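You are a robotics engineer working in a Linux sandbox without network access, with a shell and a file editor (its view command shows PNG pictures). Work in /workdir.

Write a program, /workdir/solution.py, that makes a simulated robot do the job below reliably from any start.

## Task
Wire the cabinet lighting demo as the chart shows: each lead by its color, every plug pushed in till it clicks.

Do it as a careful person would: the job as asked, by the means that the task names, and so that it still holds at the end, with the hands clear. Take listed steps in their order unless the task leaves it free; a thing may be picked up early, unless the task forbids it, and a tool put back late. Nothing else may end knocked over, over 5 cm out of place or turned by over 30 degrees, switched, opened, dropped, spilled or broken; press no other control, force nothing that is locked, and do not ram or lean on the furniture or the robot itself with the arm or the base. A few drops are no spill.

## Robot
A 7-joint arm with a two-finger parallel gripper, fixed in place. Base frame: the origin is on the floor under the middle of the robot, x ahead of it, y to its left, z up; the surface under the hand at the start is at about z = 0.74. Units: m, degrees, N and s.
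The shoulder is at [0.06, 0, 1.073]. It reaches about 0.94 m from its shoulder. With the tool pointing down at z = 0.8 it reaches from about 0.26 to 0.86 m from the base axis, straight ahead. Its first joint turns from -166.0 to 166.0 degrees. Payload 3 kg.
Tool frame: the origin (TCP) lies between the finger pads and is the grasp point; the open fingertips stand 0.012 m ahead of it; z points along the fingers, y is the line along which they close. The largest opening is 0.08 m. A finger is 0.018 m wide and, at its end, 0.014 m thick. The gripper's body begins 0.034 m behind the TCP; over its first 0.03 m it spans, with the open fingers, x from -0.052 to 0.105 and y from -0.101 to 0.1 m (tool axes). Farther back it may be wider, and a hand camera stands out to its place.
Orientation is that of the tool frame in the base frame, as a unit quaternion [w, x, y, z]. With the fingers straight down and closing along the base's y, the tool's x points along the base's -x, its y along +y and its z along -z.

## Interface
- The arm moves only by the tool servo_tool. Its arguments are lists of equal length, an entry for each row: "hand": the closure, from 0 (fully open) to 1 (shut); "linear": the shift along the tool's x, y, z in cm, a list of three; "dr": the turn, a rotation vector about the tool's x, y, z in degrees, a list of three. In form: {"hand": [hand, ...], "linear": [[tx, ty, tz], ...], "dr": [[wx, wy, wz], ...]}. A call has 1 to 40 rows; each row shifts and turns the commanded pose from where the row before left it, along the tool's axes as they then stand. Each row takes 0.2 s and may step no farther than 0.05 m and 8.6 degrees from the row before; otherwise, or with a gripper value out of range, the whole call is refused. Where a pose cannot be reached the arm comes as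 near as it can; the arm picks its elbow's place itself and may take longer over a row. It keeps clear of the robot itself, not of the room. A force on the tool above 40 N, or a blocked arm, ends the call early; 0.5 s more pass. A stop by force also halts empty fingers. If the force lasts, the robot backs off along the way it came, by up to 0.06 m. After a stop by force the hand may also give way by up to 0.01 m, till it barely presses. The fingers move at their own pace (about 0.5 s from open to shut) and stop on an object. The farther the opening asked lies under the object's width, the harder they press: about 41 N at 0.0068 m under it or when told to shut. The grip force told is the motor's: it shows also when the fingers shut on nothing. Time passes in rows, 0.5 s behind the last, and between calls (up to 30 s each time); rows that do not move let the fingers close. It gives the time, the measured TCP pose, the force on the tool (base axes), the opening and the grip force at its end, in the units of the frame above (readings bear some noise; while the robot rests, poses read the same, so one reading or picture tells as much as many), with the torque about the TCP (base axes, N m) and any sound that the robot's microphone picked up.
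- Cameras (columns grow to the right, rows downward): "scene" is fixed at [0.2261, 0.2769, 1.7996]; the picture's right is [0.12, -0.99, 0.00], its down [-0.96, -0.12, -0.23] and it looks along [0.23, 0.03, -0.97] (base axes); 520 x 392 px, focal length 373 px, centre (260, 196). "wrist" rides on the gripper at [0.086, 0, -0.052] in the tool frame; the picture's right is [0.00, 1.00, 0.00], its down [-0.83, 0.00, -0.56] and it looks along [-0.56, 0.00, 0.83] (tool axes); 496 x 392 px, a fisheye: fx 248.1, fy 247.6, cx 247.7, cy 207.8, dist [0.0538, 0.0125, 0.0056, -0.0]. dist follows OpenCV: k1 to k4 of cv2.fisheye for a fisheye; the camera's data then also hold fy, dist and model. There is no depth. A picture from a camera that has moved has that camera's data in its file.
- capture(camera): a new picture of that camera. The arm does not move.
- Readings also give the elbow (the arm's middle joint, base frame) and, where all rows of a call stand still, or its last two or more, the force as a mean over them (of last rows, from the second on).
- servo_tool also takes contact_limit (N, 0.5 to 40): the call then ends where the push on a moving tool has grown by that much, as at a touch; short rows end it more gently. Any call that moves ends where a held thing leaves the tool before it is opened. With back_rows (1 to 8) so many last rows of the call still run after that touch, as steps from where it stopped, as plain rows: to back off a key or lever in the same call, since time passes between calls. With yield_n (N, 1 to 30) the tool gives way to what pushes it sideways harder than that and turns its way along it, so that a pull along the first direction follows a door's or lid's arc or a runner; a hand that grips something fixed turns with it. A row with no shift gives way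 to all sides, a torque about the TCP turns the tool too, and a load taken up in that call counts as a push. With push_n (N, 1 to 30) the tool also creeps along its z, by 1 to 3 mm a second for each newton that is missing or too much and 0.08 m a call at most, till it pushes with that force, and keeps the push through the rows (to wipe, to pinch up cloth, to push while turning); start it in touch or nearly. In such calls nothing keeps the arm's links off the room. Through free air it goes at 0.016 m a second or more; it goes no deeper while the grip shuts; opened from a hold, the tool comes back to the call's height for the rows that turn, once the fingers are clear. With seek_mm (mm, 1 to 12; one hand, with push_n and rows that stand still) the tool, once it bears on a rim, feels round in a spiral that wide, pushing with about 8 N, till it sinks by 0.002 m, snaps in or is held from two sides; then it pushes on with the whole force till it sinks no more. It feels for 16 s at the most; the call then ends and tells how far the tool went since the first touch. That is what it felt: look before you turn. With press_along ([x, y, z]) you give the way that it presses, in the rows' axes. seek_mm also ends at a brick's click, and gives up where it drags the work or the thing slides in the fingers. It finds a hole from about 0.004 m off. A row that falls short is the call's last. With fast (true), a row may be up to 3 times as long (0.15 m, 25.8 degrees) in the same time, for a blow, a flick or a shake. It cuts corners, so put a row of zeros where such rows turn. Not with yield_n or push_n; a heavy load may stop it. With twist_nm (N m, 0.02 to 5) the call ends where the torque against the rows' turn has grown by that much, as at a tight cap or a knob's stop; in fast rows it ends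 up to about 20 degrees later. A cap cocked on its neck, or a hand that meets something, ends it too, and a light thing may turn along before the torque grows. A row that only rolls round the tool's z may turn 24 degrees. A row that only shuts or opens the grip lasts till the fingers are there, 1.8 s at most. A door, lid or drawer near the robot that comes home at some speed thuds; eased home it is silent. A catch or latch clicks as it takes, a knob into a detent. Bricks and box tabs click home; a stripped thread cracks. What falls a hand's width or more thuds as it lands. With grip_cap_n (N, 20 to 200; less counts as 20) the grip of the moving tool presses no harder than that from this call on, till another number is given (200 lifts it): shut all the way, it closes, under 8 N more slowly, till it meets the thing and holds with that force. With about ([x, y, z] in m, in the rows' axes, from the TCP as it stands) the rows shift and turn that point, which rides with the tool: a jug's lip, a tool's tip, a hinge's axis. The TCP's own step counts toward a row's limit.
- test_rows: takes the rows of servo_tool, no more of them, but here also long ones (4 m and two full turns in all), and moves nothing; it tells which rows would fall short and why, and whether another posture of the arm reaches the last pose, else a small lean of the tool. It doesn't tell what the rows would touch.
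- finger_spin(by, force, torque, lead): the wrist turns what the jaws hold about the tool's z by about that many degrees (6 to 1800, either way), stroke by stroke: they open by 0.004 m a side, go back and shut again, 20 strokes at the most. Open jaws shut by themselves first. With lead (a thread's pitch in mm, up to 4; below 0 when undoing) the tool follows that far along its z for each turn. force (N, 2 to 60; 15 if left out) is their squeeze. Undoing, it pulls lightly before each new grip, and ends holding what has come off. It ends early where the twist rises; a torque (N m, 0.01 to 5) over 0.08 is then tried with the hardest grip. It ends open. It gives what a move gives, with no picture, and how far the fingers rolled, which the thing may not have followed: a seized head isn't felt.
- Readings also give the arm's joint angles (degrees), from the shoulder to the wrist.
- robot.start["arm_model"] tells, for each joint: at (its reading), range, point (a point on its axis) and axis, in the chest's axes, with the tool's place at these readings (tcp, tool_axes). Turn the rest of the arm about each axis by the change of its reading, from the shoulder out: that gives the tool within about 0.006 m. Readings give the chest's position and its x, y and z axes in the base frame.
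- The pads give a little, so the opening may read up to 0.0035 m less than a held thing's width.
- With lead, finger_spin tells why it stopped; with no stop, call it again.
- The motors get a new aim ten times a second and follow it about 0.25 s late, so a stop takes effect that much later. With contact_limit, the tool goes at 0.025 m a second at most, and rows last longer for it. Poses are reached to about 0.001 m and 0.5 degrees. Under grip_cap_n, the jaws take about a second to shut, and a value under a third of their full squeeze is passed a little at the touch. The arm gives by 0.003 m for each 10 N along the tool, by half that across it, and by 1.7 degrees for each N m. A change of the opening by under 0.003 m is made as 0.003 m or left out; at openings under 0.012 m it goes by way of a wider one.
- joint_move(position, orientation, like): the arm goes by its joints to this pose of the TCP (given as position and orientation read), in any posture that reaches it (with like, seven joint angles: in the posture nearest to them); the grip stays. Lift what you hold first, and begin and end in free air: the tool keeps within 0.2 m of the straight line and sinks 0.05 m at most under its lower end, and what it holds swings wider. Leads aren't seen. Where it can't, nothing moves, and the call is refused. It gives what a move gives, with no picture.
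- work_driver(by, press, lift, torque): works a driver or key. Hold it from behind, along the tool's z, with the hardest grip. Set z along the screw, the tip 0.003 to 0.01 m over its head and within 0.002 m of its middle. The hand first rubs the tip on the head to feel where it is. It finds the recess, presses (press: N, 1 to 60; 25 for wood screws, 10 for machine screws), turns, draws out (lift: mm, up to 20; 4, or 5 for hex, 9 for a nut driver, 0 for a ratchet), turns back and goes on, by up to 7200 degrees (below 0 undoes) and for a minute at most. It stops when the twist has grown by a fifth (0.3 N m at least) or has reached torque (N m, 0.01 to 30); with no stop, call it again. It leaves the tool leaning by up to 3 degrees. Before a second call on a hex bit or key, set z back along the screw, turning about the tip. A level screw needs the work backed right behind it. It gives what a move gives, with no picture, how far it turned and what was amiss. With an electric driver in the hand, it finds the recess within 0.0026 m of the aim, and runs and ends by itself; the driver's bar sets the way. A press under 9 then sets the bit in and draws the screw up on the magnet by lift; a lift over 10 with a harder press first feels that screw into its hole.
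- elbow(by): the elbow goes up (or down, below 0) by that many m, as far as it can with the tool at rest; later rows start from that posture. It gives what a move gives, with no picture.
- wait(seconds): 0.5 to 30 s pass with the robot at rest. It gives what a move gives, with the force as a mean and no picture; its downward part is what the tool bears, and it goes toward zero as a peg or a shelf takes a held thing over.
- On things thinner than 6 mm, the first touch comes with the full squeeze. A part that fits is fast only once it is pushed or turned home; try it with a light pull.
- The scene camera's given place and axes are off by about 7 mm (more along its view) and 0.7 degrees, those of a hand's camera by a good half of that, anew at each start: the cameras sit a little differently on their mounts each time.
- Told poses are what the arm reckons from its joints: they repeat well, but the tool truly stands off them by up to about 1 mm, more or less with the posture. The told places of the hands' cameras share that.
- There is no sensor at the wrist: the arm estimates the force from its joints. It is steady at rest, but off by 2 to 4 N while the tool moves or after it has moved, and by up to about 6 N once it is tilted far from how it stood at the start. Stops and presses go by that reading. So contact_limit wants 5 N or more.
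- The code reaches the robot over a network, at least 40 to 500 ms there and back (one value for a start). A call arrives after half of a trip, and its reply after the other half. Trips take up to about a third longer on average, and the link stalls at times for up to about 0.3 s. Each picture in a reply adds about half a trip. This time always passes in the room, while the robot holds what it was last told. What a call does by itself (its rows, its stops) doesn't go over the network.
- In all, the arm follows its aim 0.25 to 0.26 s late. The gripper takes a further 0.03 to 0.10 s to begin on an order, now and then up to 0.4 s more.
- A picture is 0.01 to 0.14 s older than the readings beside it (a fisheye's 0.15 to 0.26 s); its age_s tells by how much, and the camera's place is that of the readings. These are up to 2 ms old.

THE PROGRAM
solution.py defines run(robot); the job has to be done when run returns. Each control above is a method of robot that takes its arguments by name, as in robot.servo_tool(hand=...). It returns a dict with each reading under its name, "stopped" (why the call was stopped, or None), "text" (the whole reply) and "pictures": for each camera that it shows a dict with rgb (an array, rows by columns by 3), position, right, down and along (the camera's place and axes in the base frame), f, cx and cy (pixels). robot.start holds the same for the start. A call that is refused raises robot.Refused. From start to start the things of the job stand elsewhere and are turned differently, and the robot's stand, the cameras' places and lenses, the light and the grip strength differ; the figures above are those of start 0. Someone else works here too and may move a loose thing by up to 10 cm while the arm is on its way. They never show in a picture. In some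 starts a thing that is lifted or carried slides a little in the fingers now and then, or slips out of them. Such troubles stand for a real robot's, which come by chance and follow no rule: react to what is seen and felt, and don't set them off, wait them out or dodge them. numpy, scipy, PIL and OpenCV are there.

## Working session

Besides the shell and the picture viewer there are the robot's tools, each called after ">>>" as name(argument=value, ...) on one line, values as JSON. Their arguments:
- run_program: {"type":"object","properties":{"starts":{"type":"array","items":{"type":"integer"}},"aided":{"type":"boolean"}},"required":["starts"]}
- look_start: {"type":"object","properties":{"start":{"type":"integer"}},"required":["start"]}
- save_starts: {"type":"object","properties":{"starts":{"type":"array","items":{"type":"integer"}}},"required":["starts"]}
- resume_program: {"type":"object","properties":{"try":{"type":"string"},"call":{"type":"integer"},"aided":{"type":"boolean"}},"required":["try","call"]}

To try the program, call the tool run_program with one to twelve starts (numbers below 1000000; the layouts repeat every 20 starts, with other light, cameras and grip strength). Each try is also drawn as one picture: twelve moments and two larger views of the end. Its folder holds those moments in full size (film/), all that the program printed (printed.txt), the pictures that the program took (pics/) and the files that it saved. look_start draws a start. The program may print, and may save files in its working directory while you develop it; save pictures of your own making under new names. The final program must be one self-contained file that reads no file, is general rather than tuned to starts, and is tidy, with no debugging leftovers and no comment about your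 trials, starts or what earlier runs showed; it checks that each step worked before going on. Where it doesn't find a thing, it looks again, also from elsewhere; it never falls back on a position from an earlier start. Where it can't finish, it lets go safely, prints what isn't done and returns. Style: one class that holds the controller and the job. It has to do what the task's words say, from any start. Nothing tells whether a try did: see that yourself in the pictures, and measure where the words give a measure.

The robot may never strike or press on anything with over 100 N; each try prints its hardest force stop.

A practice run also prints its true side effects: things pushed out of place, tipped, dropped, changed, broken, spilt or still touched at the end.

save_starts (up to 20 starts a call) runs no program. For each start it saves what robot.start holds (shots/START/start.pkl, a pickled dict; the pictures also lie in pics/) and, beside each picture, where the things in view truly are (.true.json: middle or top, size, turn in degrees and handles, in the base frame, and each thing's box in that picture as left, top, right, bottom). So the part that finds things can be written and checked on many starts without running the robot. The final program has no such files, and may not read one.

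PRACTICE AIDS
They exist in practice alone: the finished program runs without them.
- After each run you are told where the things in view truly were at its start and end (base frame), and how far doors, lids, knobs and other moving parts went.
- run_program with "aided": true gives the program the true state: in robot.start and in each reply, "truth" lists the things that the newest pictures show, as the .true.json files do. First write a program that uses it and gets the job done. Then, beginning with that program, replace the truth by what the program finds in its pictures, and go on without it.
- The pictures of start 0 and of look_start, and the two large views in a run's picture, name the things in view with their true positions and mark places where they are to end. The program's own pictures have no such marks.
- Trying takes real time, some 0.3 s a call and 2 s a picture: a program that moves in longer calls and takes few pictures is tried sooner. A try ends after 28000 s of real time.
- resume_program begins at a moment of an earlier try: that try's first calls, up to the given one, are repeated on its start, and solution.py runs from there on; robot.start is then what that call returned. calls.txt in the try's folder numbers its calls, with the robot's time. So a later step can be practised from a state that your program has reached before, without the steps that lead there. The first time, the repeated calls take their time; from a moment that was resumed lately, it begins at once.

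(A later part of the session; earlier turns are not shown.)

>>> run_program(starts=[37,48,50,57,42,44,46,47,51,54,55,56])

```text
start 37: the program ran to its end; ended at 790 s after 463 calls; force stops 0; side effects: none; picture: runs/016_start37/film.png
truly, at the start (base frame, m): purple lead middle [0.274, 0.485, 0.744]; purple plug middle [0.357, 0.568, 0.746], turned -68.0 degrees; purple plug middle [0.387, 0.494, 0.746], turned -68.0 degrees; yellow lead middle [0.185, 0.422, 0.742]; yellow plug middle [0.231, 0.529, 0.746], turned -43.0 degrees; yellow plug middle [0.289, 0.474, 0.746], turned -43.0 degrees; orange lead middle [0.376, 0.305, 0.744]; orange plug middle [0.424, 0.412, 0.746], turned -48.0 degrees; orange plug middle [0.481, 0.354, 0.746], turned -46.0 degrees; red lead middle [0.585, 0.082, 0.744]; red plug middle [0.69, 0.134, 0.746], turned -84.0 degrees; red plug middle [0.699, 0.054, 0.746], turned -83.0 degrees; green lead middle [0.412, 0.326, 0.743]; green plug middle [0.486, 0.419, 0.746], turned -59.0 degrees; green plug middle [0.522, 0.348, 0.746], turned -54.0 degrees; blue lead middle [0.546, 0.082, 0.742]
truly, at the end (base frame, m): purple lead middle [0.342, 0.512, 0.754]; purple plug middle [0.322, 0.662, 0.77], turned -45.0 degrees; purple plug middle [0.488, 0.496, 0.77], turned -46.0 degrees; yellow lead middle [0.344, 0.487, 0.755]; yellow plug middle [0.389, 0.594, 0.77], turned -45.0 degrees; yellow plug middle [0.455, 0.529, 0.77], turned -45.0 degrees; orange lead middle [0.478, 0.353, 0.756]; orange plug middle [0.522, 0.462, 0.77], turned -45.0 degrees; orange plug middle [0.587, 0.397, 0.77], turned -45.0 degrees; red lead middle [0.641, 0.215, 0.757]; red plug middle [0.618, 0.366, 0.77],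 turned -45.0 degrees; red plug middle [0.792, 0.191, 0.77], turned -45.0 degrees; green lead middle [0.678, 0.182, 0.758]; green plug middle [0.649, 0.335, 0.77], turned -45.0 degrees; green plug middle [0.831, 0.152, 0.77], turned -45.0 degrees; blue lead middle [0.643, 0.19, 0.752]
All twelve plugs clicked in as the chart shows and are still home.

start 48: the program ran to its end; ended at 799 s after 417 calls; force stops 0; side effects: none; picture: runs/016_start48/film.png
truly, at the start (base frame, m): purple lead middle [0.344, 0.359, 0.743]; purple plug middle [0.376, 0.471, 0.746], turned -36.0 degrees; purple plug middle [0.44, 0.424, 0.746], turned -36.0 degrees; yellow lead middle [0.273, 0.477, 0.743]; yellow plug middle [0.29, 0.593, 0.746], turned -29.0 degrees; yellow plug middle [0.36, 0.554, 0.746], turned -29.0 degrees; orange lead middle [0.437, 0.31, 0.743]; orange plug middle [0.512, 0.399, 0.746], turned -60.0 degrees; orange plug middle [0.552, 0.329, 0.746], turned -60.0 degrees; red lead middle [0.811, -0.033, 0.743]; red plug middle [0.858, 0.074, 0.746], turned -44.0 degrees; red plug middle [0.916, 0.019, 0.746], turned -44.0 degrees; green lead middle [0.54, 0.129, 0.743]; green plug middle [0.559, 0.244, 0.746], turned -29.0 degrees; green plug middle [0.629, 0.205, 0.746], turned -29.0 degrees; blue lead middle [0.66, 0.027, 0.743]
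truly, at the end (base frame, m): purple lead middle [0.41, 0.442, 0.755]; purple plug middle [0.393, 0.591, 0.77], turned -44.0 degrees; purple plug middle [0.559, 0.425, 0.77], turned -45.0 degrees; yellow lead middle [0.416, 0.416, 0.755]; yellow plug middle [0.46, 0.524, 0.77], turned -45.0 degrees; yellow plug middle [0.526, 0.458, 0.77], turned -45.0 degrees; orange lead middle [0.55, 0.281, 0.755]; orange plug middle [0.592, 0.391, 0.77], turned -45.0 degrees; orange plug middle [0.657, 0.326, 0.77], turned -45.0 degrees; red lead middle [0.711, 0.145, 0.76]; red plug middle [0.688, 0.295, 0.771], turned -46.0 degrees; red plug middle [0.863, 0.121, 0.77], turned -45.0 degrees; green lead middle [0.749, 0.11, 0.758]; green plug middle [0.72, 0.264, 0.77], turned -44.0 degrees; green plug middle [0.902, 0.082, 0.77], turned -45.0 degrees; blue lead middle [0.715, 0.118, 0.753]
All twelve plugs clicked in as the chart shows and are still home.

start 50: the program ran to its end; ended at 783 s after 453 calls; force stops 0; side effects: none; picture: runs/016_start50/film.png
truly, at the start (base frame, m): purple lead middle [0.336, 0.35, 0.743]; purple plug middle [0.383, 0.457, 0.746], turned -44.0 degrees; purple plug middle [0.44, 0.402, 0.746], turned -44.0 degrees; yellow lead middle [0.272, 0.508, 0.743]; yellow plug middle [0.338, 0.604, 0.746], turned -55.0 degrees; yellow plug middle [0.384, 0.538, 0.746], turned -55.0 degrees; orange lead middle [0.425, 0.26, 0.743]; orange plug middle [0.478, 0.364, 0.746], turned -47.0 degrees; orange plug middle [0.532, 0.305, 0.746], turned -47.0 degrees; red lead middle [0.667, -0.001, 0.743]; red plug middle [0.766, 0.06, 0.746], turned -78.0 degrees; red plug middle [0.783, -0.018, 0.746], turned -78.0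 degrees; green lead middle [0.542, 0.121, 0.744]; green plug middle [0.562, 0.236, 0.746], turned -30.0 degrees; green plug middle [0.631, 0.196, 0.746], turned -32.0 degrees; blue lead middle [0.578, 0.144, 0.743]
truly, at the end (base frame, m): purple lead middle [0.411, 0.443, 0.754]; purple plug middle [0.393, 0.591, 0.77], turned -45.0 degrees; purple plug middle [0.559, 0.425, 0.77], turned -45.0 degrees; yellow lead middle [0.415, 0.416, 0.755]; yellow plug middle [0.46, 0.524, 0.77], turned -45.0 degrees; yellow plug middle [0.526, 0.458, 0.77], turned -45.0 degrees; orange lead middle [0.55, 0.281, 0.755]; orange plug middle [0.592, 0.391, 0.77], turned -45.0 degrees; orange plug middle [0.657, 0.326, 0.77], turned -45.0 degrees; red lead middle [0.711, 0.145, 0.758]; red plug middle [0.689, 0.295, 0.77], turned -45.0 degrees; red plug middle [0.863, 0.121, 0.77], turned -45.0 degrees; green lead middle [0.747, 0.112, 0.758]; green plug middle [0.72, 0.264, 0.77], turned -45.0 degrees; green plug middle [0.901, 0.081, 0.77], turned -46.0 degrees; blue lead middle [0.718, 0.115, 0.753]
Trying again: the green plug did not click in lights PLINTH.
All twelve plugs clicked in as the chart shows and are still home.

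start 57: the program ran to its end; ended at 711 s after 452 calls; force stops 0; side effects: none; picture: runs/016_start57/film.png
truly, at the start (base frame, m): purple lead middle [0.274, 0.485, 0.744]; purple plug middle [0.357, 0.568, 0.746], turned -68.0 degrees; purple plug middle [0.387, 0.494, 0.746], turned -68.0 degrees; yellow lead middle [0.185, 0.422, 0.742]; yellow plug middle [0.231, 0.529, 0.746], turned -43.0 degrees; yellow plug middle [0.289, 0.474, 0.746], turned -43.0 degrees; orange lead middle [0.376, 0.305, 0.744]; orange plug middle [0.424, 0.412, 0.746], turned -48.0 degrees; orange plug middle [0.481, 0.354, 0.746], turned -46.0 degrees; red lead middle [0.585, 0.082, 0.744]; red plug middle [0.69, 0.134, 0.746], turned -84.0 degrees; red plug middle [0.699, 0.054, 0.746], turned -83.0 degrees; green lead middle [0.412, 0.326, 0.743]; green plug middle [0.486, 0.419, 0.746], turned -59.0 degrees; green plug middle [0.522, 0.348, 0.746], turned -54.0 degrees; blue lead middle [0.546, 0.082, 0.742]
truly, at the end (base frame, m): purple lead middle [0.342, 0.512, 0.754]; purple plug middle [0.322, 0.662, 0.77], turned -45.0 degrees; purple plug middle [0.488, 0.496, 0.77], turned -45.0 degrees; yellow lead middle [0.344, 0.487, 0.755]; yellow plug middle [0.389, 0.594, 0.77], turned -45.0 degrees; yellow plug middle [0.455, 0.529, 0.77], turned -45.0 degrees; orange lead middle [0.478, 0.353, 0.755]; orange plug middle [0.522, 0.462, 0.77], turned -45.0 degrees; orange plug middle [0.587, 0.397, 0.77], turned -45.0 degrees; red lead middle [0.641, 0.215, 0.758]; red plug middle [0.618, 0.366, 0.771], turned -45.0 degrees; red plug middle [0.792, 0.191, 0.77], turned -45.0 degrees; green lead middle [0.678, 0.182, 0.757]; green plug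 middle [0.649, 0.335, 0.77], turned -44.0 degrees; green plug middle [0.831, 0.152, 0.77], turned -45.0 degrees; blue lead middle [0.642, 0.19, 0.752]
All twelve plugs clicked in as the chart shows and are still home.

start 42: the program ran to its end; ended at 658 s after 404 calls; force stops 0; side effects: none; picture: runs/016_start42/film.png
truly, at the start (base frame, m): purple lead middle [0.195, 0.421, 0.743]; purple plug middle [0.273, 0.508, 0.746], turned -62.0 degrees; purple plug middle [0.311, 0.437, 0.746], turned -62.0 degrees; yellow lead middle [0.134, 0.525, 0.743]; yellow plug middle [0.204, 0.618, 0.746], turned -57.0 degrees; yellow plug middle [0.248, 0.551, 0.746], turned -57.0 degrees; orange lead middle [0.302, 0.299, 0.743]; orange plug middle [0.364, 0.398, 0.746], turned -53.0 degrees; orange plug middle [0.413, 0.334, 0.746], turned -53.0 degrees; red lead middle [0.553, -0.016, 0.742]; red plug middle [0.642, 0.059, 0.746], turned -71.0 degrees; red plug middle [0.669, -0.016, 0.746], turned -71.0 degrees; green lead middle [0.391, 0.244, 0.743]; green plug middle [0.479, 0.321, 0.746], turned -69.0 degrees; green plug middle [0.508, 0.246, 0.746], turned -69.0 degrees; blue lead middle [0.502, 0.076, 0.743]
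truly, at the end (base frame, m): purple lead middle [0.305, 0.478, 0.755]; purple plug middle [0.287, 0.626, 0.771], turned -45.0 degrees; purple plug middle [0.453, 0.46, 0.77], turned -45.0 degrees; yellow lead middle [0.309, 0.452, 0.755]; yellow plug middle [0.354, 0.559, 0.77], turned -45.0 degrees; yellow plug middle [0.42, 0.493, 0.77], turned -45.0 degrees; orange lead middle [0.444, 0.316, 0.755]; orange plug middle [0.486, 0.427, 0.77], turned -45.0 degrees; orange plug middle [0.551, 0.362, 0.77], turned -45.0 degrees; red lead middle [0.607, 0.179, 0.758]; red plug middle [0.583, 0.33, 0.77], turned -44.0 degrees; red plug middle [0.757, 0.156, 0.77], turned -45.0 degrees; green lead middle [0.642, 0.147, 0.758]; green plug middle [0.614, 0.3, 0.77], turned -45.0 degrees; green plug middle [0.796, 0.117, 0.77], turned -45.0 degrees; blue lead middle [0.609, 0.154, 0.752]
All twelve plugs clicked in as the chart shows and are still home.

start 44: the program ran to its end; ended at 670 s after 424 calls; force stops 0; side effects: none; picture: runs/016_start44/film.png
truly, at the start (base frame, m): purple lead middle [0.352, 0.385, 0.743]; purple plug middle [0.398, 0.49, 0.746], turned -42.0 degrees; purple plug middle [0.459, 0.438, 0.746], turned -45.0 degrees; yellow lead middle [0.243, 0.357, 0.741]; yellow plug middle [0.252, 0.474, 0.746], turned -23.0 degrees; yellow plug middle [0.33, 0.435, 0.748], turned -29.0 degrees; orange lead middle [0.429, 0.256, 0.744]; orange plug middle [0.51, 0.343, 0.746], turned -63.0 degrees; orange plug middle [0.544, 0.269, 0.746], turned -62.0 degrees; red lead middle [0.73, -0.076, 0.743]; red plug middle [0.785, 0.026, 0.746], turned -48.0 degrees; red plug middle [0.838, -0.033, 0.746], turned -48.0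 degrees; green lead middle [0.517, 0.236, 0.743]; green plug middle [0.599, 0.318, 0.746], turned -65.0 degrees; green plug middle [0.633, 0.245, 0.746], turned -65.0 degrees; blue lead middle [0.566, 0.072, 0.743]
truly, at the end (base frame, m): purple lead middle [0.41, 0.442, 0.755]; purple plug middle [0.393, 0.591, 0.77], turned -45.0 degrees; purple plug middle [0.559, 0.425, 0.77], turned -45.0 degrees; yellow lead middle [0.418, 0.413, 0.754]; yellow plug middle [0.46, 0.524, 0.77], turned -45.0 degrees; yellow plug middle [0.526, 0.458, 0.77], turned -45.0 degrees; orange lead middle [0.55, 0.281, 0.755]; orange plug middle [0.592, 0.392, 0.77], turned -45.0 degrees; orange plug middle [0.657, 0.326, 0.77], turned -45.0 degrees; red lead middle [0.709, 0.145, 0.758]; red plug middle [0.689, 0.295, 0.77], turned -43.0 degrees; red plug middle [0.862, 0.121, 0.77], turned -48.0 degrees; green lead middle [0.745, 0.115, 0.758]; green plug middle [0.72, 0.264, 0.77], turned -45.0 degrees; green plug middle [0.902, 0.082, 0.77], turned -46.0 degrees; blue lead middle [0.713, 0.12, 0.753]
All twelve plugs clicked in as the chart shows and are still home.

start 46: the program ran to its end; ended at 1000 s after 619 calls; force stops 0; side effects: none; picture: runs/016_start46/film.png
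truly, at the start (base frame, m): purple lead middle [0.265, 0.493, 0.744]; purple plug middle [0.351, 0.573, 0.746], turned -64.0 degrees; purple plug middle [0.381, 0.499, 0.746], turned -69.0 degrees; yellow lead middle [0.225, 0.583, 0.744]; yellow plug middle [0.227, 0.703, 0.746], turned -19.0 degrees; yellow plug middle [0.299, 0.67, 0.746], turned -23.0 degrees; orange lead middle [0.368, 0.454, 0.743]; orange plug middle [0.442, 0.544, 0.746], turned -60.0 degrees; orange plug middle [0.483, 0.475, 0.746], turned -60.0 degrees; red lead middle [0.635, 0.04, 0.742]; red plug middle [0.684, 0.146, 0.746], turned -45.0 degrees; red plug middle [0.741, 0.09, 0.746], turned -45.0 degrees; green lead middle [0.585, 0.245, 0.743]; green plug middle [0.582, 0.362, 0.746], turned -19.0 degrees; green plug middle [0.658, 0.337, 0.746], turned -18.0 degrees; blue lead middle [0.571, 0.165, 0.744]
truly, at the end (base frame, m): purple lead middle [0.376, 0.549, 0.757]; purple plug middle [0.358, 0.697, 0.77], turned -45.0 degrees; purple plug middle [0.524, 0.531, 0.77], turned -45.0 degrees; yellow lead middle [0.373, 0.54, 0.757]; yellow plug middle [0.425, 0.63, 0.77], turned -45.0 degrees; yellow plug middle [0.491, 0.564, 0.77], turned -45.0 degrees; orange lead middle [0.513, 0.389, 0.755]; orange plug middle [0.557, 0.498, 0.77], turned -45.0 degrees; orange plug middle [0.622, 0.433, 0.77], turned -45.0 degrees; red lead middle [0.674, 0.252, 0.757]; red plug middle [0.653, 0.401, 0.77], turned -45.0 degrees; red plug middle [0.827, 0.227, 0.77], turned -46.0 degrees; green lead middle [0.713, 0.217, 0.758]; green plug middle [0.684, 0.37, 0.77], turned -45.0 degrees; green plug middle [0.867, 0.188, 0.77], turned -45.0 degrees; blue lead middle [0.678, 0.226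, 0.752]
Trying again: there is no room yet to take the purple cord.
Trying again: there is no room yet to take the purple cord.
Trying again: the plug was stopped on its way.
Trying again: a plug is no longer home.
All twelve plugs clicked in as the chart shows and are still home.

start 47: the program ran to its end; ended at 659 s after 384 calls; force stops 0; side effects: none; picture: runs/016_start47/film.png
truly, at the start (base frame, m): purple lead middle [0.313, 0.391, 0.743]; purple plug middle [0.359, 0.51, 0.746], turned -31.0 degrees; purple plug middle [0.413, 0.434, 0.746], turned -42.0 degrees; yellow lead middle [0.234, 0.597, 0.743]; yellow plug middle [0.322, 0.674, 0.746], turned -69.0 degrees; yellow plug middle [0.351, 0.599, 0.746], turned -69.0 degrees; orange lead middle [0.398, 0.339, 0.743]; orange plug middle [0.463, 0.431, 0.746], turned -52.0 degrees; orange plug middle [0.512, 0.372, 0.746], turned -57.0 degrees; red lead middle [0.787, 0.026, 0.743]; red plug middle [0.774, 0.142, 0.746], turned -14.0 degrees; red plug middle [0.852, 0.122, 0.746], turned -14.0 degrees; green lead middle [0.514, 0.32, 0.743]; green plug middle [0.593, 0.411, 0.746], turned -65.0 degrees; green plug middle [0.626, 0.338, 0.746], turned -65.0 degrees; blue lead middle [0.607, 0.068, 0.742]
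truly, at the end (base frame, m): purple lead middle [0.411, 0.513, 0.753]; purple plug middle [0.393, 0.661, 0.77], turned -44.0 degrees; purple plug middle [0.559, 0.496, 0.77], turned -45.0 degrees; yellow lead middle [0.415, 0.487, 0.756]; yellow plug middle [0.46, 0.594, 0.77], turned -45.0 degrees; yellow plug middle [0.526, 0.529, 0.771], turned -45.0 degrees; orange lead middle [0.55, 0.352, 0.755]; orange plug middle [0.592, 0.462, 0.77], turned -45.0 degrees; orange plug middle [0.657, 0.397, 0.77], turned -45.0 degrees; red lead middle [0.711, 0.215, 0.757]; red plug middle [0.689, 0.366, 0.77], turned -45.0 degrees; red plug middle [0.863, 0.191, 0.77], turned -45.0 degrees; green lead middle [0.75, 0.181, 0.758]; green plug middle [0.72, 0.335, 0.77], turned -45.0 degrees; green plug middle [0.902, 0.153, 0.77], turned -45.0 degrees; blue lead middle [0.718, 0.186, 0.752]
All twelve plugs clicked in as the chart shows and are still home.

start 51: the program ran to its end; ended at 690 s after 363 calls; force stops 0; side effects: none; picture: runs/016_start51/film.png
truly, at the start (base frame, m): purple lead middle [0.282, 0.438, 0.743]; purple plug middle [0.348, 0.534, 0.746], turned -55.0 degrees; purple plug middle [0.394, 0.469, 0.746], turned -55.0 degrees; yellow lead middle [0.118, 0.509, 0.743]; yellow plug middle [0.217, 0.57, 0.746], turned -79.0 degrees; yellow plug middle [0.233, 0.492, 0.746], turned -79.0 degrees; orange lead middle [0.382, 0.329, 0.743]; orange plug middle [0.427, 0.437, 0.746], turned -43.0 degrees; orange plug middle [0.486, 0.383, 0.746], turned -43.0 degrees; red lead middle [0.646, 0.045, 0.743]; red plug middle [0.701, 0.147, 0.746], turned -48.0 degrees; red plug middle [0.754, 0.087, 0.746], turned -48.0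 degrees; green lead middle [0.45, 0.257, 0.743]; green plug middle [0.514, 0.354, 0.746], turned -53.0 degrees; green plug middle [0.562, 0.29, 0.746], turned -53.0 degrees; blue lead middle [0.545, 0.153, 0.743]
truly, at the end (base frame, m): purple lead middle [0.34, 0.513, 0.755]; purple plug middle [0.322, 0.662, 0.771], turned -45.0 degrees; purple plug middle [0.488, 0.495, 0.77], turned -45.0 degrees; yellow lead middle [0.344, 0.487, 0.756]; yellow plug middle [0.389, 0.595, 0.77], turned -45.0 degrees; yellow plug middle [0.455, 0.529, 0.771], turned -45.0 degrees; orange lead middle [0.476, 0.355, 0.755]; orange plug middle [0.522, 0.462, 0.77], turned -45.0 degrees; orange plug middle [0.587, 0.397, 0.77], turned -45.0 degrees; red lead middle [0.641, 0.215, 0.757]; red plug middle [0.618, 0.366, 0.77], turned -45.0 degrees; red plug middle [0.792, 0.191, 0.77], turned -45.0 degrees; green lead middle [0.678, 0.182, 0.758]; green plug middle [0.649, 0.335, 0.771], turned -45.0 degrees; green plug middle [0.831, 0.152, 0.77], turned -45.0 degrees; blue lead middle [0.647, 0.187, 0.752]
All twelve plugs clicked in as the chart shows and are still home.

start 54: the program ran to its end; ended at 673 s after 409 calls; force stops 0; side effects: none; picture: runs/016_start54/film.png
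truly, at the start (base frame, m): purple lead middle [0.27, 0.396, 0.743]; purple plug middle [0.335, 0.503, 0.746], turned -69.0 degrees; purple plug middle [0.364, 0.428, 0.746], turned -69.0 degrees; yellow lead middle [0.179, 0.384, 0.743]; yellow plug middle [0.177, 0.501, 0.746], turned -19.0 degrees; yellow plug middle [0.252, 0.475, 0.746], turned -19.0 degrees; orange lead middle [0.416, 0.246, 0.743]; orange plug middle [0.422, 0.363, 0.746], turned -23.0 degrees; orange plug middle [0.496, 0.331, 0.746], turned -23.0 degrees; red lead middle [0.729, -0.045, 0.743]; red plug middle [0.78, 0.06, 0.746], turned -46.0 degrees; red plug middle [0.836, 0.002, 0.746], turned -46.0 degrees; green lead middle [0.521, 0.179, 0.743]; green plug middle [0.57, 0.285, 0.746], turned -45.0 degrees; green plug middle [0.627, 0.229, 0.746], turned -45.0 degrees; blue lead middle [0.616, 0.071, 0.743]
truly, at the end (base frame, m): purple lead middle [0.348, 0.438, 0.755]; purple plug middle [0.322, 0.591, 0.77], turned -45.0 degrees; purple plug middle [0.488, 0.425, 0.77], turned -45.0 degrees; yellow lead middle [0.344, 0.416, 0.755]; yellow plug middle [0.389, 0.524, 0.77], turned -45.0 degrees; yellow plug middle [0.455, 0.458, 0.77], turned -45.0 degrees; orange lead middle [0.476, 0.285, 0.755]; orange plug middle [0.522, 0.392, 0.77], turned -45.0 degrees; orange plug middle [0.587, 0.327, 0.77], turned -45.0 degrees; red lead middle [0.642, 0.143, 0.758]; red plug middle [0.618, 0.295, 0.77], turned -45.0 degrees; red plug middle [0.793, 0.121, 0.77], turned -45.0 degrees; green lead middle [0.677, 0.111, 0.758]; green plug middle [0.649, 0.264, 0.77], turned -45.0 degrees; green plug middle [0.831, 0.082, 0.77], turned -45.0 degrees; blue lead middle [0.643, 0.119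, 0.753]
All twelve plugs clicked in as the chart shows and are still home.

start 55: the program ran to its end; ended at 1209 s after 819 calls; force stops 0; side effects: none; picture: runs/016_start55/film.png
truly, at the start (base frame, m): purple lead middle [0.364, 0.384, 0.743]; purple plug middle [0.363, 0.501, 0.746], turned -20.0 degrees; purple plug middle [0.439, 0.474, 0.746], turned -20.0 degrees; yellow lead middle [0.238, 0.478, 0.743]; yellow plug middle [0.282, 0.586, 0.746], turned -42.0 degrees; yellow plug middle [0.341, 0.532, 0.746], turned -42.0 degrees; orange lead middle [0.485, 0.334, 0.743]; orange plug middle [0.53, 0.441, 0.746], turned -43.0 degrees; orange plug middle [0.589, 0.387, 0.746], turned -43.0 degrees; red lead middle [0.731, 0.036, 0.743]; red plug middle [0.821, 0.109, 0.746], turned -71.0 degrees; red plug middle [0.847, 0.033, 0.746], turned -71.0 degrees; green lead middle [0.467, 0.228, 0.743]; green plug middle [0.474, 0.344, 0.746], turned -23.0 degrees; green plug middle [0.548, 0.313, 0.746], turned -24.0 degrees; blue lead middle [0.555, 0.14, 0.742]
truly, at the end (base frame, m): purple lead middle [0.41, 0.513, 0.755]; purple plug middle [0.559, 0.496, 0.77], turned -45.0 degrees; yellow lead middle [0.415, 0.487, 0.755]; yellow plug middle [0.526, 0.529, 0.77], turned -45.0 degrees; orange lead middle [0.547, 0.355, 0.756]; orange plug middle [0.592, 0.462, 0.77], turned -45.0 degrees; orange plug middle [0.657, 0.397, 0.77], turned -45.0 degrees; red lead middle [0.711, 0.216, 0.758]; red plug middle [0.689, 0.366, 0.77], turned -45.0 degrees; red plug middle [0.863, 0.191, 0.77], turned -46.0 degrees; green lead middle [0.712, 0.191, 0.752]; green plug middle [0.72, 0.335, 0.77], turned -45.0 degrees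; green plug middle [0.867, 0.141, 0.746], turned -89.0 degrees; blue lead middle [0.717, 0.187, 0.752]; blue plug middle [0.751, 0.304, 0.77], turned -45.0 degrees; blue plug middle [0.824, 0.23, 0.77], turned -45.0 degrees
Trying again: the green plug did not click in lights PLINTH.
Trying again: the green plug can't be taken where it lies.
Trying again: the green plug can't be taken where it lies.
Trying again: the green plug can't be taken where it lies.
Trying again: the green plug can't be taken where it lies.
Trying again: the green plug can't be taken where it lies.
Trying again: the green plug can't be taken where it lies.
Trying again: the green plug can't be taken where it lies.
Trying again: the green plug can't be taken where it lies.
Trying again: the green plug can't be taken where it lies.
Trying again: the green plug can't be taken where it lies.
Trying again: the green plug can't be taken where it lies.
Trying again: the green plug can't be taken where it lies.
Trying again: the green plug can't be taken where it lies.
Trying again: the green plug can't be taken where it lies.
Trying again: the green plug can't be taken where it lies.
Trying again: the green plug can't be taken where it lies.
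Trying again: the green plug can't be taken where it lies.
Trying again: the green plug can't be taken where it lies.
Trying again: the green plug can't be taken where it lies.
Trying again: the green plug can't be taken where it lies.
Trying again: the green plug can't be taken where it lies.
Trying again: the green plug can't be taken where it lies.
Trying again: the green plug can't be taken where it lies.
Trying again: the green plug can't be taken where it lies.
Trying again: the green plug can't be taken where it lies.
Trying again: the green plug can't be taken where it lies.
Trying again: the green plug can't be taken where it lies.
Trying again: the green plug can't be taken where it lies.
Trying again: the green plug can't be taken where it lies.
Stopped: there were too many setbacks. Not done: lights PLINTH.

start 56: the program ran to its end; ended at 677 s after 424 calls; force stops 0; side effects: none; picture: runs/016_start56/film.png
truly, at the start (base frame, m): purple lead middle [0.365, 0.255, 0.743]; purple plug middle [0.419, 0.357, 0.746], turned -52.0 degrees; purple plug middle [0.474, 0.3, 0.746], turned -50.0 degrees; yellow lead middle [0.273, 0.485, 0.743]; yellow plug middle [0.288, 0.601, 0.746], turned -27.0 degrees; yellow plug middle [0.359, 0.564, 0.746], turned -27.0 degrees; orange lead middle [0.416, 0.283, 0.743]; orange plug middle [0.499, 0.365, 0.746], turned -66.0 degrees; orange plug middle [0.531, 0.29, 0.746], turned -62.0 degrees; red lead middle [0.808, -0.045, 0.743]; red plug middle [0.799, 0.071, 0.746], turned -16.0 degrees; red plug middle [0.876, 0.05, 0.746], turned -16.0 degrees; green lead middle [0.555, 0.231, 0.743]; green plug middle [0.622, 0.326, 0.746], turned -56.0 degrees; green plug middle [0.668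, 0.26, 0.746], turned -56.0 degrees; blue lead middle [0.618, 0.066, 0.743]
truly, at the end (base frame, m): purple lead middle [0.411, 0.443, 0.754]; purple plug middle [0.393, 0.591, 0.77], turned -45.0 degrees; purple plug middle [0.559, 0.425, 0.77], turned -45.0 degrees; yellow lead middle [0.416, 0.416, 0.755]; yellow plug middle [0.46, 0.524, 0.77], turned -45.0 degrees; yellow plug middle [0.526, 0.458, 0.77], turned -45.0 degrees; orange lead middle [0.547, 0.284, 0.755]; orange plug middle [0.592, 0.391, 0.77], turned -45.0 degrees; orange plug middle [0.657, 0.326, 0.77], turned -45.0 degrees; red lead middle [0.712, 0.144, 0.757]; red plug middle [0.689, 0.295, 0.77], turned -45.0 degrees; red plug middle [0.863, 0.121, 0.77], turned -45.0 degrees; green lead middle [0.748, 0.111, 0.758]; green plug middle [0.72, 0.264, 0.77], turned -45.0 degrees; green plug middle [0.902, 0.082, 0.77], turned -45.0 degrees; blue lead middle [0.713, 0.12, 0.752]
All twelve plugs clicked in as the chart shows and are still home.
```

```bash
cd /workdir; dev/sum.sh 016 60; wc -l src/*.py
```

```text
== 016_start37 real 819 cpu 17 tows 3 asides 4 pushes 10 seeks 3 OK
 STOP t129 row 9: F chg aske w 0.0113 F [-1.5, -1.3, 0.1] [ 0.681 -0.038 0.039]
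 STOP t169 row 7: F chg aske w 0.0113 F [0.0, -1.2, 0.4] [ 0.736 -0.027 0.04 ]
 seek [-0.5 0.5 0.5] -> [-0.4 6.4 -0.9] 17.5s [-2. -8. 0.] NO SNAP
 STOP t301 row 7: F chg aske w 0.0113 F [-1.9, 0.4, -0.8] [ 0.305 -0.028 0.039]
== 016_start42 real 730 cpu 15 tows 1 asides 3 pushes 9 seeks 3 OK
 STOP t237 row 8: F chg aske w 0.0113 F [-0.5, 1.0, 1.9] [ 0.488 -0.028 0.04 ]
 STOP t432 row 6: F chg aske w 0.0113 F [0.0, 0.1, 2.1] [ 0.351 -0.03 0.04 ]
 STOP t508 row 7: F chg aske w 0.0113 F [-0.2, 0.6, 1.9] [ 0.069 -0.03 0.04 ]
== 016_start44 real 776 cpu 16 tows 2 asides 3 pushes 8 seeks 4 OK
 STOP t117 row 7: F chg aske w 0.0111 F [-1.0, 0.9, 0.7] [ 0.575 -0.028 0.039]
 STOP t302 row 7: F chg aske w 0.0111 F [-0.9, 0.8, -0.2] [ 0.734 -0.027 0.039]
 STOP t342 row 7: F chg aske w 0.0111 F [-1.6, 0.4, -1.0] [ 0.487 -0.029 0.038]
 STOP t543 row 7: F chg aske w 0.0111 F [-1.0, 1.3, -0.5] [ 0.164 -0.029 0.039]
== 016_start46 real 1070 cpu 22 tows 9 asides 4 pushes 13 seeks 1 OK
 hover v38 [-1. -0.5 3. ] [-3. -3. -2.] fit 0.81
 STOP t393 row 5: F chg aske w 0.0112 F [0.3, -0.3, 0.3] [ 0.79 -0.037 0.04 ]
*** Trying again: there is no room yet to take the purple cord.
*** Trying again: there is no room yet to take the purple cord.
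 STOP t829 row 12: F chg ask w 0.0112 F [2.7, -1.9, -1.3] [ 0.151 -0.068 0.057]
*** Trying again: the plug was stopped on its way.
 seat 2 v85 [-1. -5.4 -0.1] b-1 fit 0.92
 seat 2 v86 [ 0.2 -5. 0.1] b1 fit 0.87
*** Trying again: a plug is no longer home.
 seat 2 v90 [-0.1 -4.8 0.1] b0 fit 0.86
 push [ 0.2 5.8 -1.1] -> [ 0.4 10.3 -0.7] 3.7s [ 3. -3. 0.] NO SNAP
 HEARD t974 pop
== 016_start47 real 764 cpu 13 tows 0 asides 2 pushes 9 seeks 5 OK
 STOP t161 row 7: F chg aske w 0.0113 F [-0.7, 0.1, -1.3] [ 0.736 -0.027 0.04 ]
 seek [-0.3 1.1 0.4] -> [-0.3 6.4 1.1] 17.4s [-1. -8. -1.] NO SNAP
 push [-0.3 6.4 1.1] -> [0. 6.7 1.4] 2.6s [-2. -3. 2.] NO SNAP
 STOP t312 row 10: F chg ask w 0.0111 F [-2.5, -1.1, 0.1] [ 0.533 -0.027 0.039]
 STOP t356 row 10: F chg ask w 0.0111 F [-4.7, -1.1, 0.7] [ 0.791 -0.027 0.04 ]
 hover v49 [ 9.1 -0.4 -0.2] [ 2. 2. -3.] fit 0.62
 STOP t638 row 7: F chg aske w 0.0111 F [-1.7, -1.7, 1.4] [ 0.258 -0.029 0.04 ]
== 016_start48 real 832 cpu 16 tows 2 asides 3 pushes 11 seeks 1 OK
 STOP t432 row 7: F chg aske w 0.011 F [-3.2, 0.4, 2.8] [ 0.489 -0.027 0.041]
== 016_start50 real 865 cpu 16 tows 2 asides 2 pushes 11 seeks 5 OK
 STOP t191 row 7: F chg aske w 0.011 F [-0.7, 0.2, 0.3] [ 0.734 -0.026 0.04 ]
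 hold v32 d [-1.4 -0.5 2.9] [ 0.1 0.5 -0.3] fit 0.76 w 0.011 F [-2. 1. -0.]
 hold v35 d [ 1.3 -0.9 -0.6] [ 0. -9.7 -0. ] fit 0.73 w 0.0107 F [-1. 1. 1.]
 seek [-3.4 -2.9 1.3] -> [-4.1 -2.1 1.1] 12.7s [ 1. 1. -0.] NO SNAP
 seek [-0.5 -4.9 0.3] -> [-1.1 0.3 0.8] 12.6s [-1. 2. -0.] NO SNAP
 seek [ 0.4 -4.4 0.3] -> [-0.8 -2.1 0.2] 12.6s [-1. 1. -2.] NO SNAP
*** Trying again: the green plug did not click in lights PLINTH.
 STOP t407 row 8: F chg aske w 0.0107 F [1.6, 1.4, 0.1] [ 0.791 -0.085 0.019]
 STOP t446 row 7: F chg aske w 0.011 F [-0.4, 0.4, 0.3] [ 0.79 -0.027 0.04 ]
 seek [0.5 1.3 0. ] -> [-0.4 8.7 0.5] 14.0s [-1. -7. 0.] NO SNAP
== 016_start51 real 683 cpu 13 tows 0 asides 2 pushes 8 seeks 4 OK
 STOP t231 row 8: F chg aske w 0.011 F [0.0, -0.5, -0.7] [ 0.486 -0.027 0.041]
 STOP t318 row 8: F chg aske w 0.0112 F [-0.1, -0.5, 2.6] [ 0.531 -0.027 0.039]
 STOP t540 row 8: F chg aske w 0.0112 F [-0.2, 1.0, -0.1] [ 0.068 -0.027 0.04 ]
 STOP t664 row 6: F chg aske w 0.0112 F [0.6, -0.1, 0.3] [ 0.256 -0.028 0.039]
== 016_start54 real 724 cpu 16 tows 1 asides 3 pushes 11 seeks 1 OK
 STOP t116 row 8: F chg aske w 0.0109 F [0.2, 0.8, -1.4] [ 0.679 -0.029 0.041]
== 016_start55 real 1162 cpu 44 tows 0 asides 5 pushes 12 seeks 5 FAIL
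 STOP t204 row 7: F chg aske w 0.0112 F [-1.6, 0.2, -0.1] [ 0.734 -0.028 0.041]
 STOP t387 row 7: F chg aske w 0.0112 F [0.3, -0.2, -1.3] [ 0.531 -0.029 0.038]
 STOP t430 row 8: F chg aske w 0.0112 F [-2.7, 0.0, 0.8] [ 0.79 -0.028 0.04 ]
 seek [-0. 1.2 0.3] -> [-0.2 4.2 0.4] 9.3s [ -2. -11. 1.] NO SNAP
 push [-0.2 4.2 0.4] -> [-0. 6.3 0.3] 4.0s [ 8. -9. -2.] NO SNAP
 STOP t445 row 3: F chg aske w 0.0112 F [-5.0, -4.4, -1.0] [ 0.789 -0.024 0.04 ]
 seek [-0.5 -5. -0.1] -> [-0.2 6.2 0.1] 24.4s [ 1. -6. -2.] NO SNAP
 push [-0.2 6.2 0.1] -> [-0.2 6.3 0.2] 2.2s [ 3. -7. 0.] NO SNAP
 seek [ 0. -4.1 -0.3] -> [-0.2 3.5 0.6] 9.9s [-1. -8. -0.] NO SNAP
 push [-0.2 3.5 0.6] -> [-0.2 3.6 0.6] 1.9s [ 2. -7. -0.] NO SNAP
*** Trying again: the green plug did not click in lights PLINTH.
 take (0.773 -0.048 b-44 f0.91 s0.99) v47 -> 11 cord 25 {} None
*** Trying again: the green plug can't be taken where it lies.
 take (0.773 -0.047 b-45 f0.91 s0.99) v71 -> 11 cord 25 {} None
*** Trying again: the green plug can't be taken where it lies.
 take (0.774 -0.048 b-45 f0.91 s0.99) v74 -> 11 cord 25 {} None
*** Trying again: the green plug can't be taken where it lies.
 take (0.774 -0.047 b-44 f0.91 s0.99) v77 -> 11 cord 25 {} None
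*** Trying again: the green plug can't be taken where it lies.
 take (0.774 -0.047 b-44 f0.91 s0.99) v80 -> 11 cord 24 {} None
*** Trying again: the green plug can't be taken where it lies.
 take (0.774 -0.047 b-45 f0.91 s0.99) v83 -> 11 cord 25 {} None
*** Trying again: the green plug can't be taken where it lies.
 take (0.773 -0.048 b-44 f0.88 s0.99) v86 -> 11 cord 24 {} None
*** Trying again: the green plug can't be taken where it lies.
 take (0.774 -0.048 b-44 f0.91 s0.99) v89 -> 11 cord 24 {} None
*** Trying again: the green plug can't be taken where it lies.
 take (0.774 -0.047 b-44 f0.91 s1.00) v92 -> 11 cord 25 {} None
*** Trying again: the green plug can't be taken where it lies.
 take (0.774 -0.048 b-44 f0.91 s0.99) v95 -> 11 cord 25 {} None
*** Trying again: the green plug can't be taken where it lies.
 take (0.774 -0.048 b-45 f0.91 s0.99) v98 -> 11 cord 25 {} None
*** Trying again: the green plug can't be taken where it lies.
 take (0.774 -0.048 b-44 f0.90 s0.99) v101 -> 11 cord 25 {} None
*** Trying again: the green plug can't be taken where it lies.
 take (0.773 -0.047 b-45 f0.90 s0.99) v104 -> 11 cord 24 {} None
*** Trying again: the green plug can't be taken where it lies.
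 take (0.774 -0.048 b-44 f0.91 s0.99) v107 -> 11 cord 25 {} None
*** Trying again: the green plug can't be taken where it lies.
 take (0.773 -0.048 b-44 f0.90 s0.99) v110 -> 11 cord 25 {} None
*** Trying again: the green plug can't be taken where it lies.
 take (0.773 -0.048 b-45 f0.91 s0.99) v113 -> 11 cord 24 {} None
*** Trying again: the green plug can't be taken where it lies.
 take (0.773 -0.048 b-44 f0.91 s1.00) v116 -> 11 cord 25 {} None
*** Trying again: the green plug can't be taken where it lies.
 take (0.774 -0.047 b-45 f0.90 s0.99) v119 -> 11 cord 25 {} None
*** Trying again: the green plug can't be taken where it lies.
 take (0.774 -0.048 b-44 f0.91 s0.99) v122 -> 11 cord 24 {} None
*** Trying again: the green plug can't be taken where it lies.
 take (0.773 -0.048 b-44 f0.91 s0.99) v125 -> 11 cord 25 {} None
*** Trying again: the green plug can't be taken where it lies.
 take (0.773 -0.048 b-44 f0.91 s0.99) v128 -> 11 cord 25 {} None
*** Trying again: the green plug can't be taken where it lies.
 take (0.773 -0.047 b-44 f0.91 s0.99) v131 -> 11 cord 25 {} None
*** Trying again: the green plug can't be taken where it lies.
 take (0.774 -0.048 b-45 f0.90 s0.99) v134 -> 11 cord 24 {} None
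*** Trying again: the green plug can't be taken where it lies.
 take (0.774 -0.048 b-45 f0.91 s0.99) v137 -> 11 cord 25 {} None
*** Trying again: the green plug can't be taken where it lies.
 take (0.773 -0.048 b-44 f0.91 s0.99) v140 -> 11 cord 25 {} None
  ... 70
== 016_start56 real 737 cpu 16 tows 2 asides 3 pushes 12 seeks 0 OK
== 016_start57 real 784 cpu 17 tows 3 asides 3 pushes 9 seeks 3 OK
 STOP t119 row 9: F chg aske w 0.0112 F [-0.5, -2.5, 1.0] [ 0.681 -0.037 0.04 ]
 STOP t158 row 7: F chg aske w 0.0112 F [-0.3, -0.3, -0.4] [ 0.736 -0.027 0.04 ]
 STOP t227 row 7: F chg aske w 0.0112 F [1.0, -0.5, 1.2] [ 0.489 -0.025 0.042]
  149 src/00_head.py
  146 src/10_arm.py
   79 src/20_eyes.py
  170 src/30_row.py
  128 src/40_plugs.py
   57 src/50_cords.py
  394 src/60_job.py
    4 src/90_tail.py
 1127 total
```

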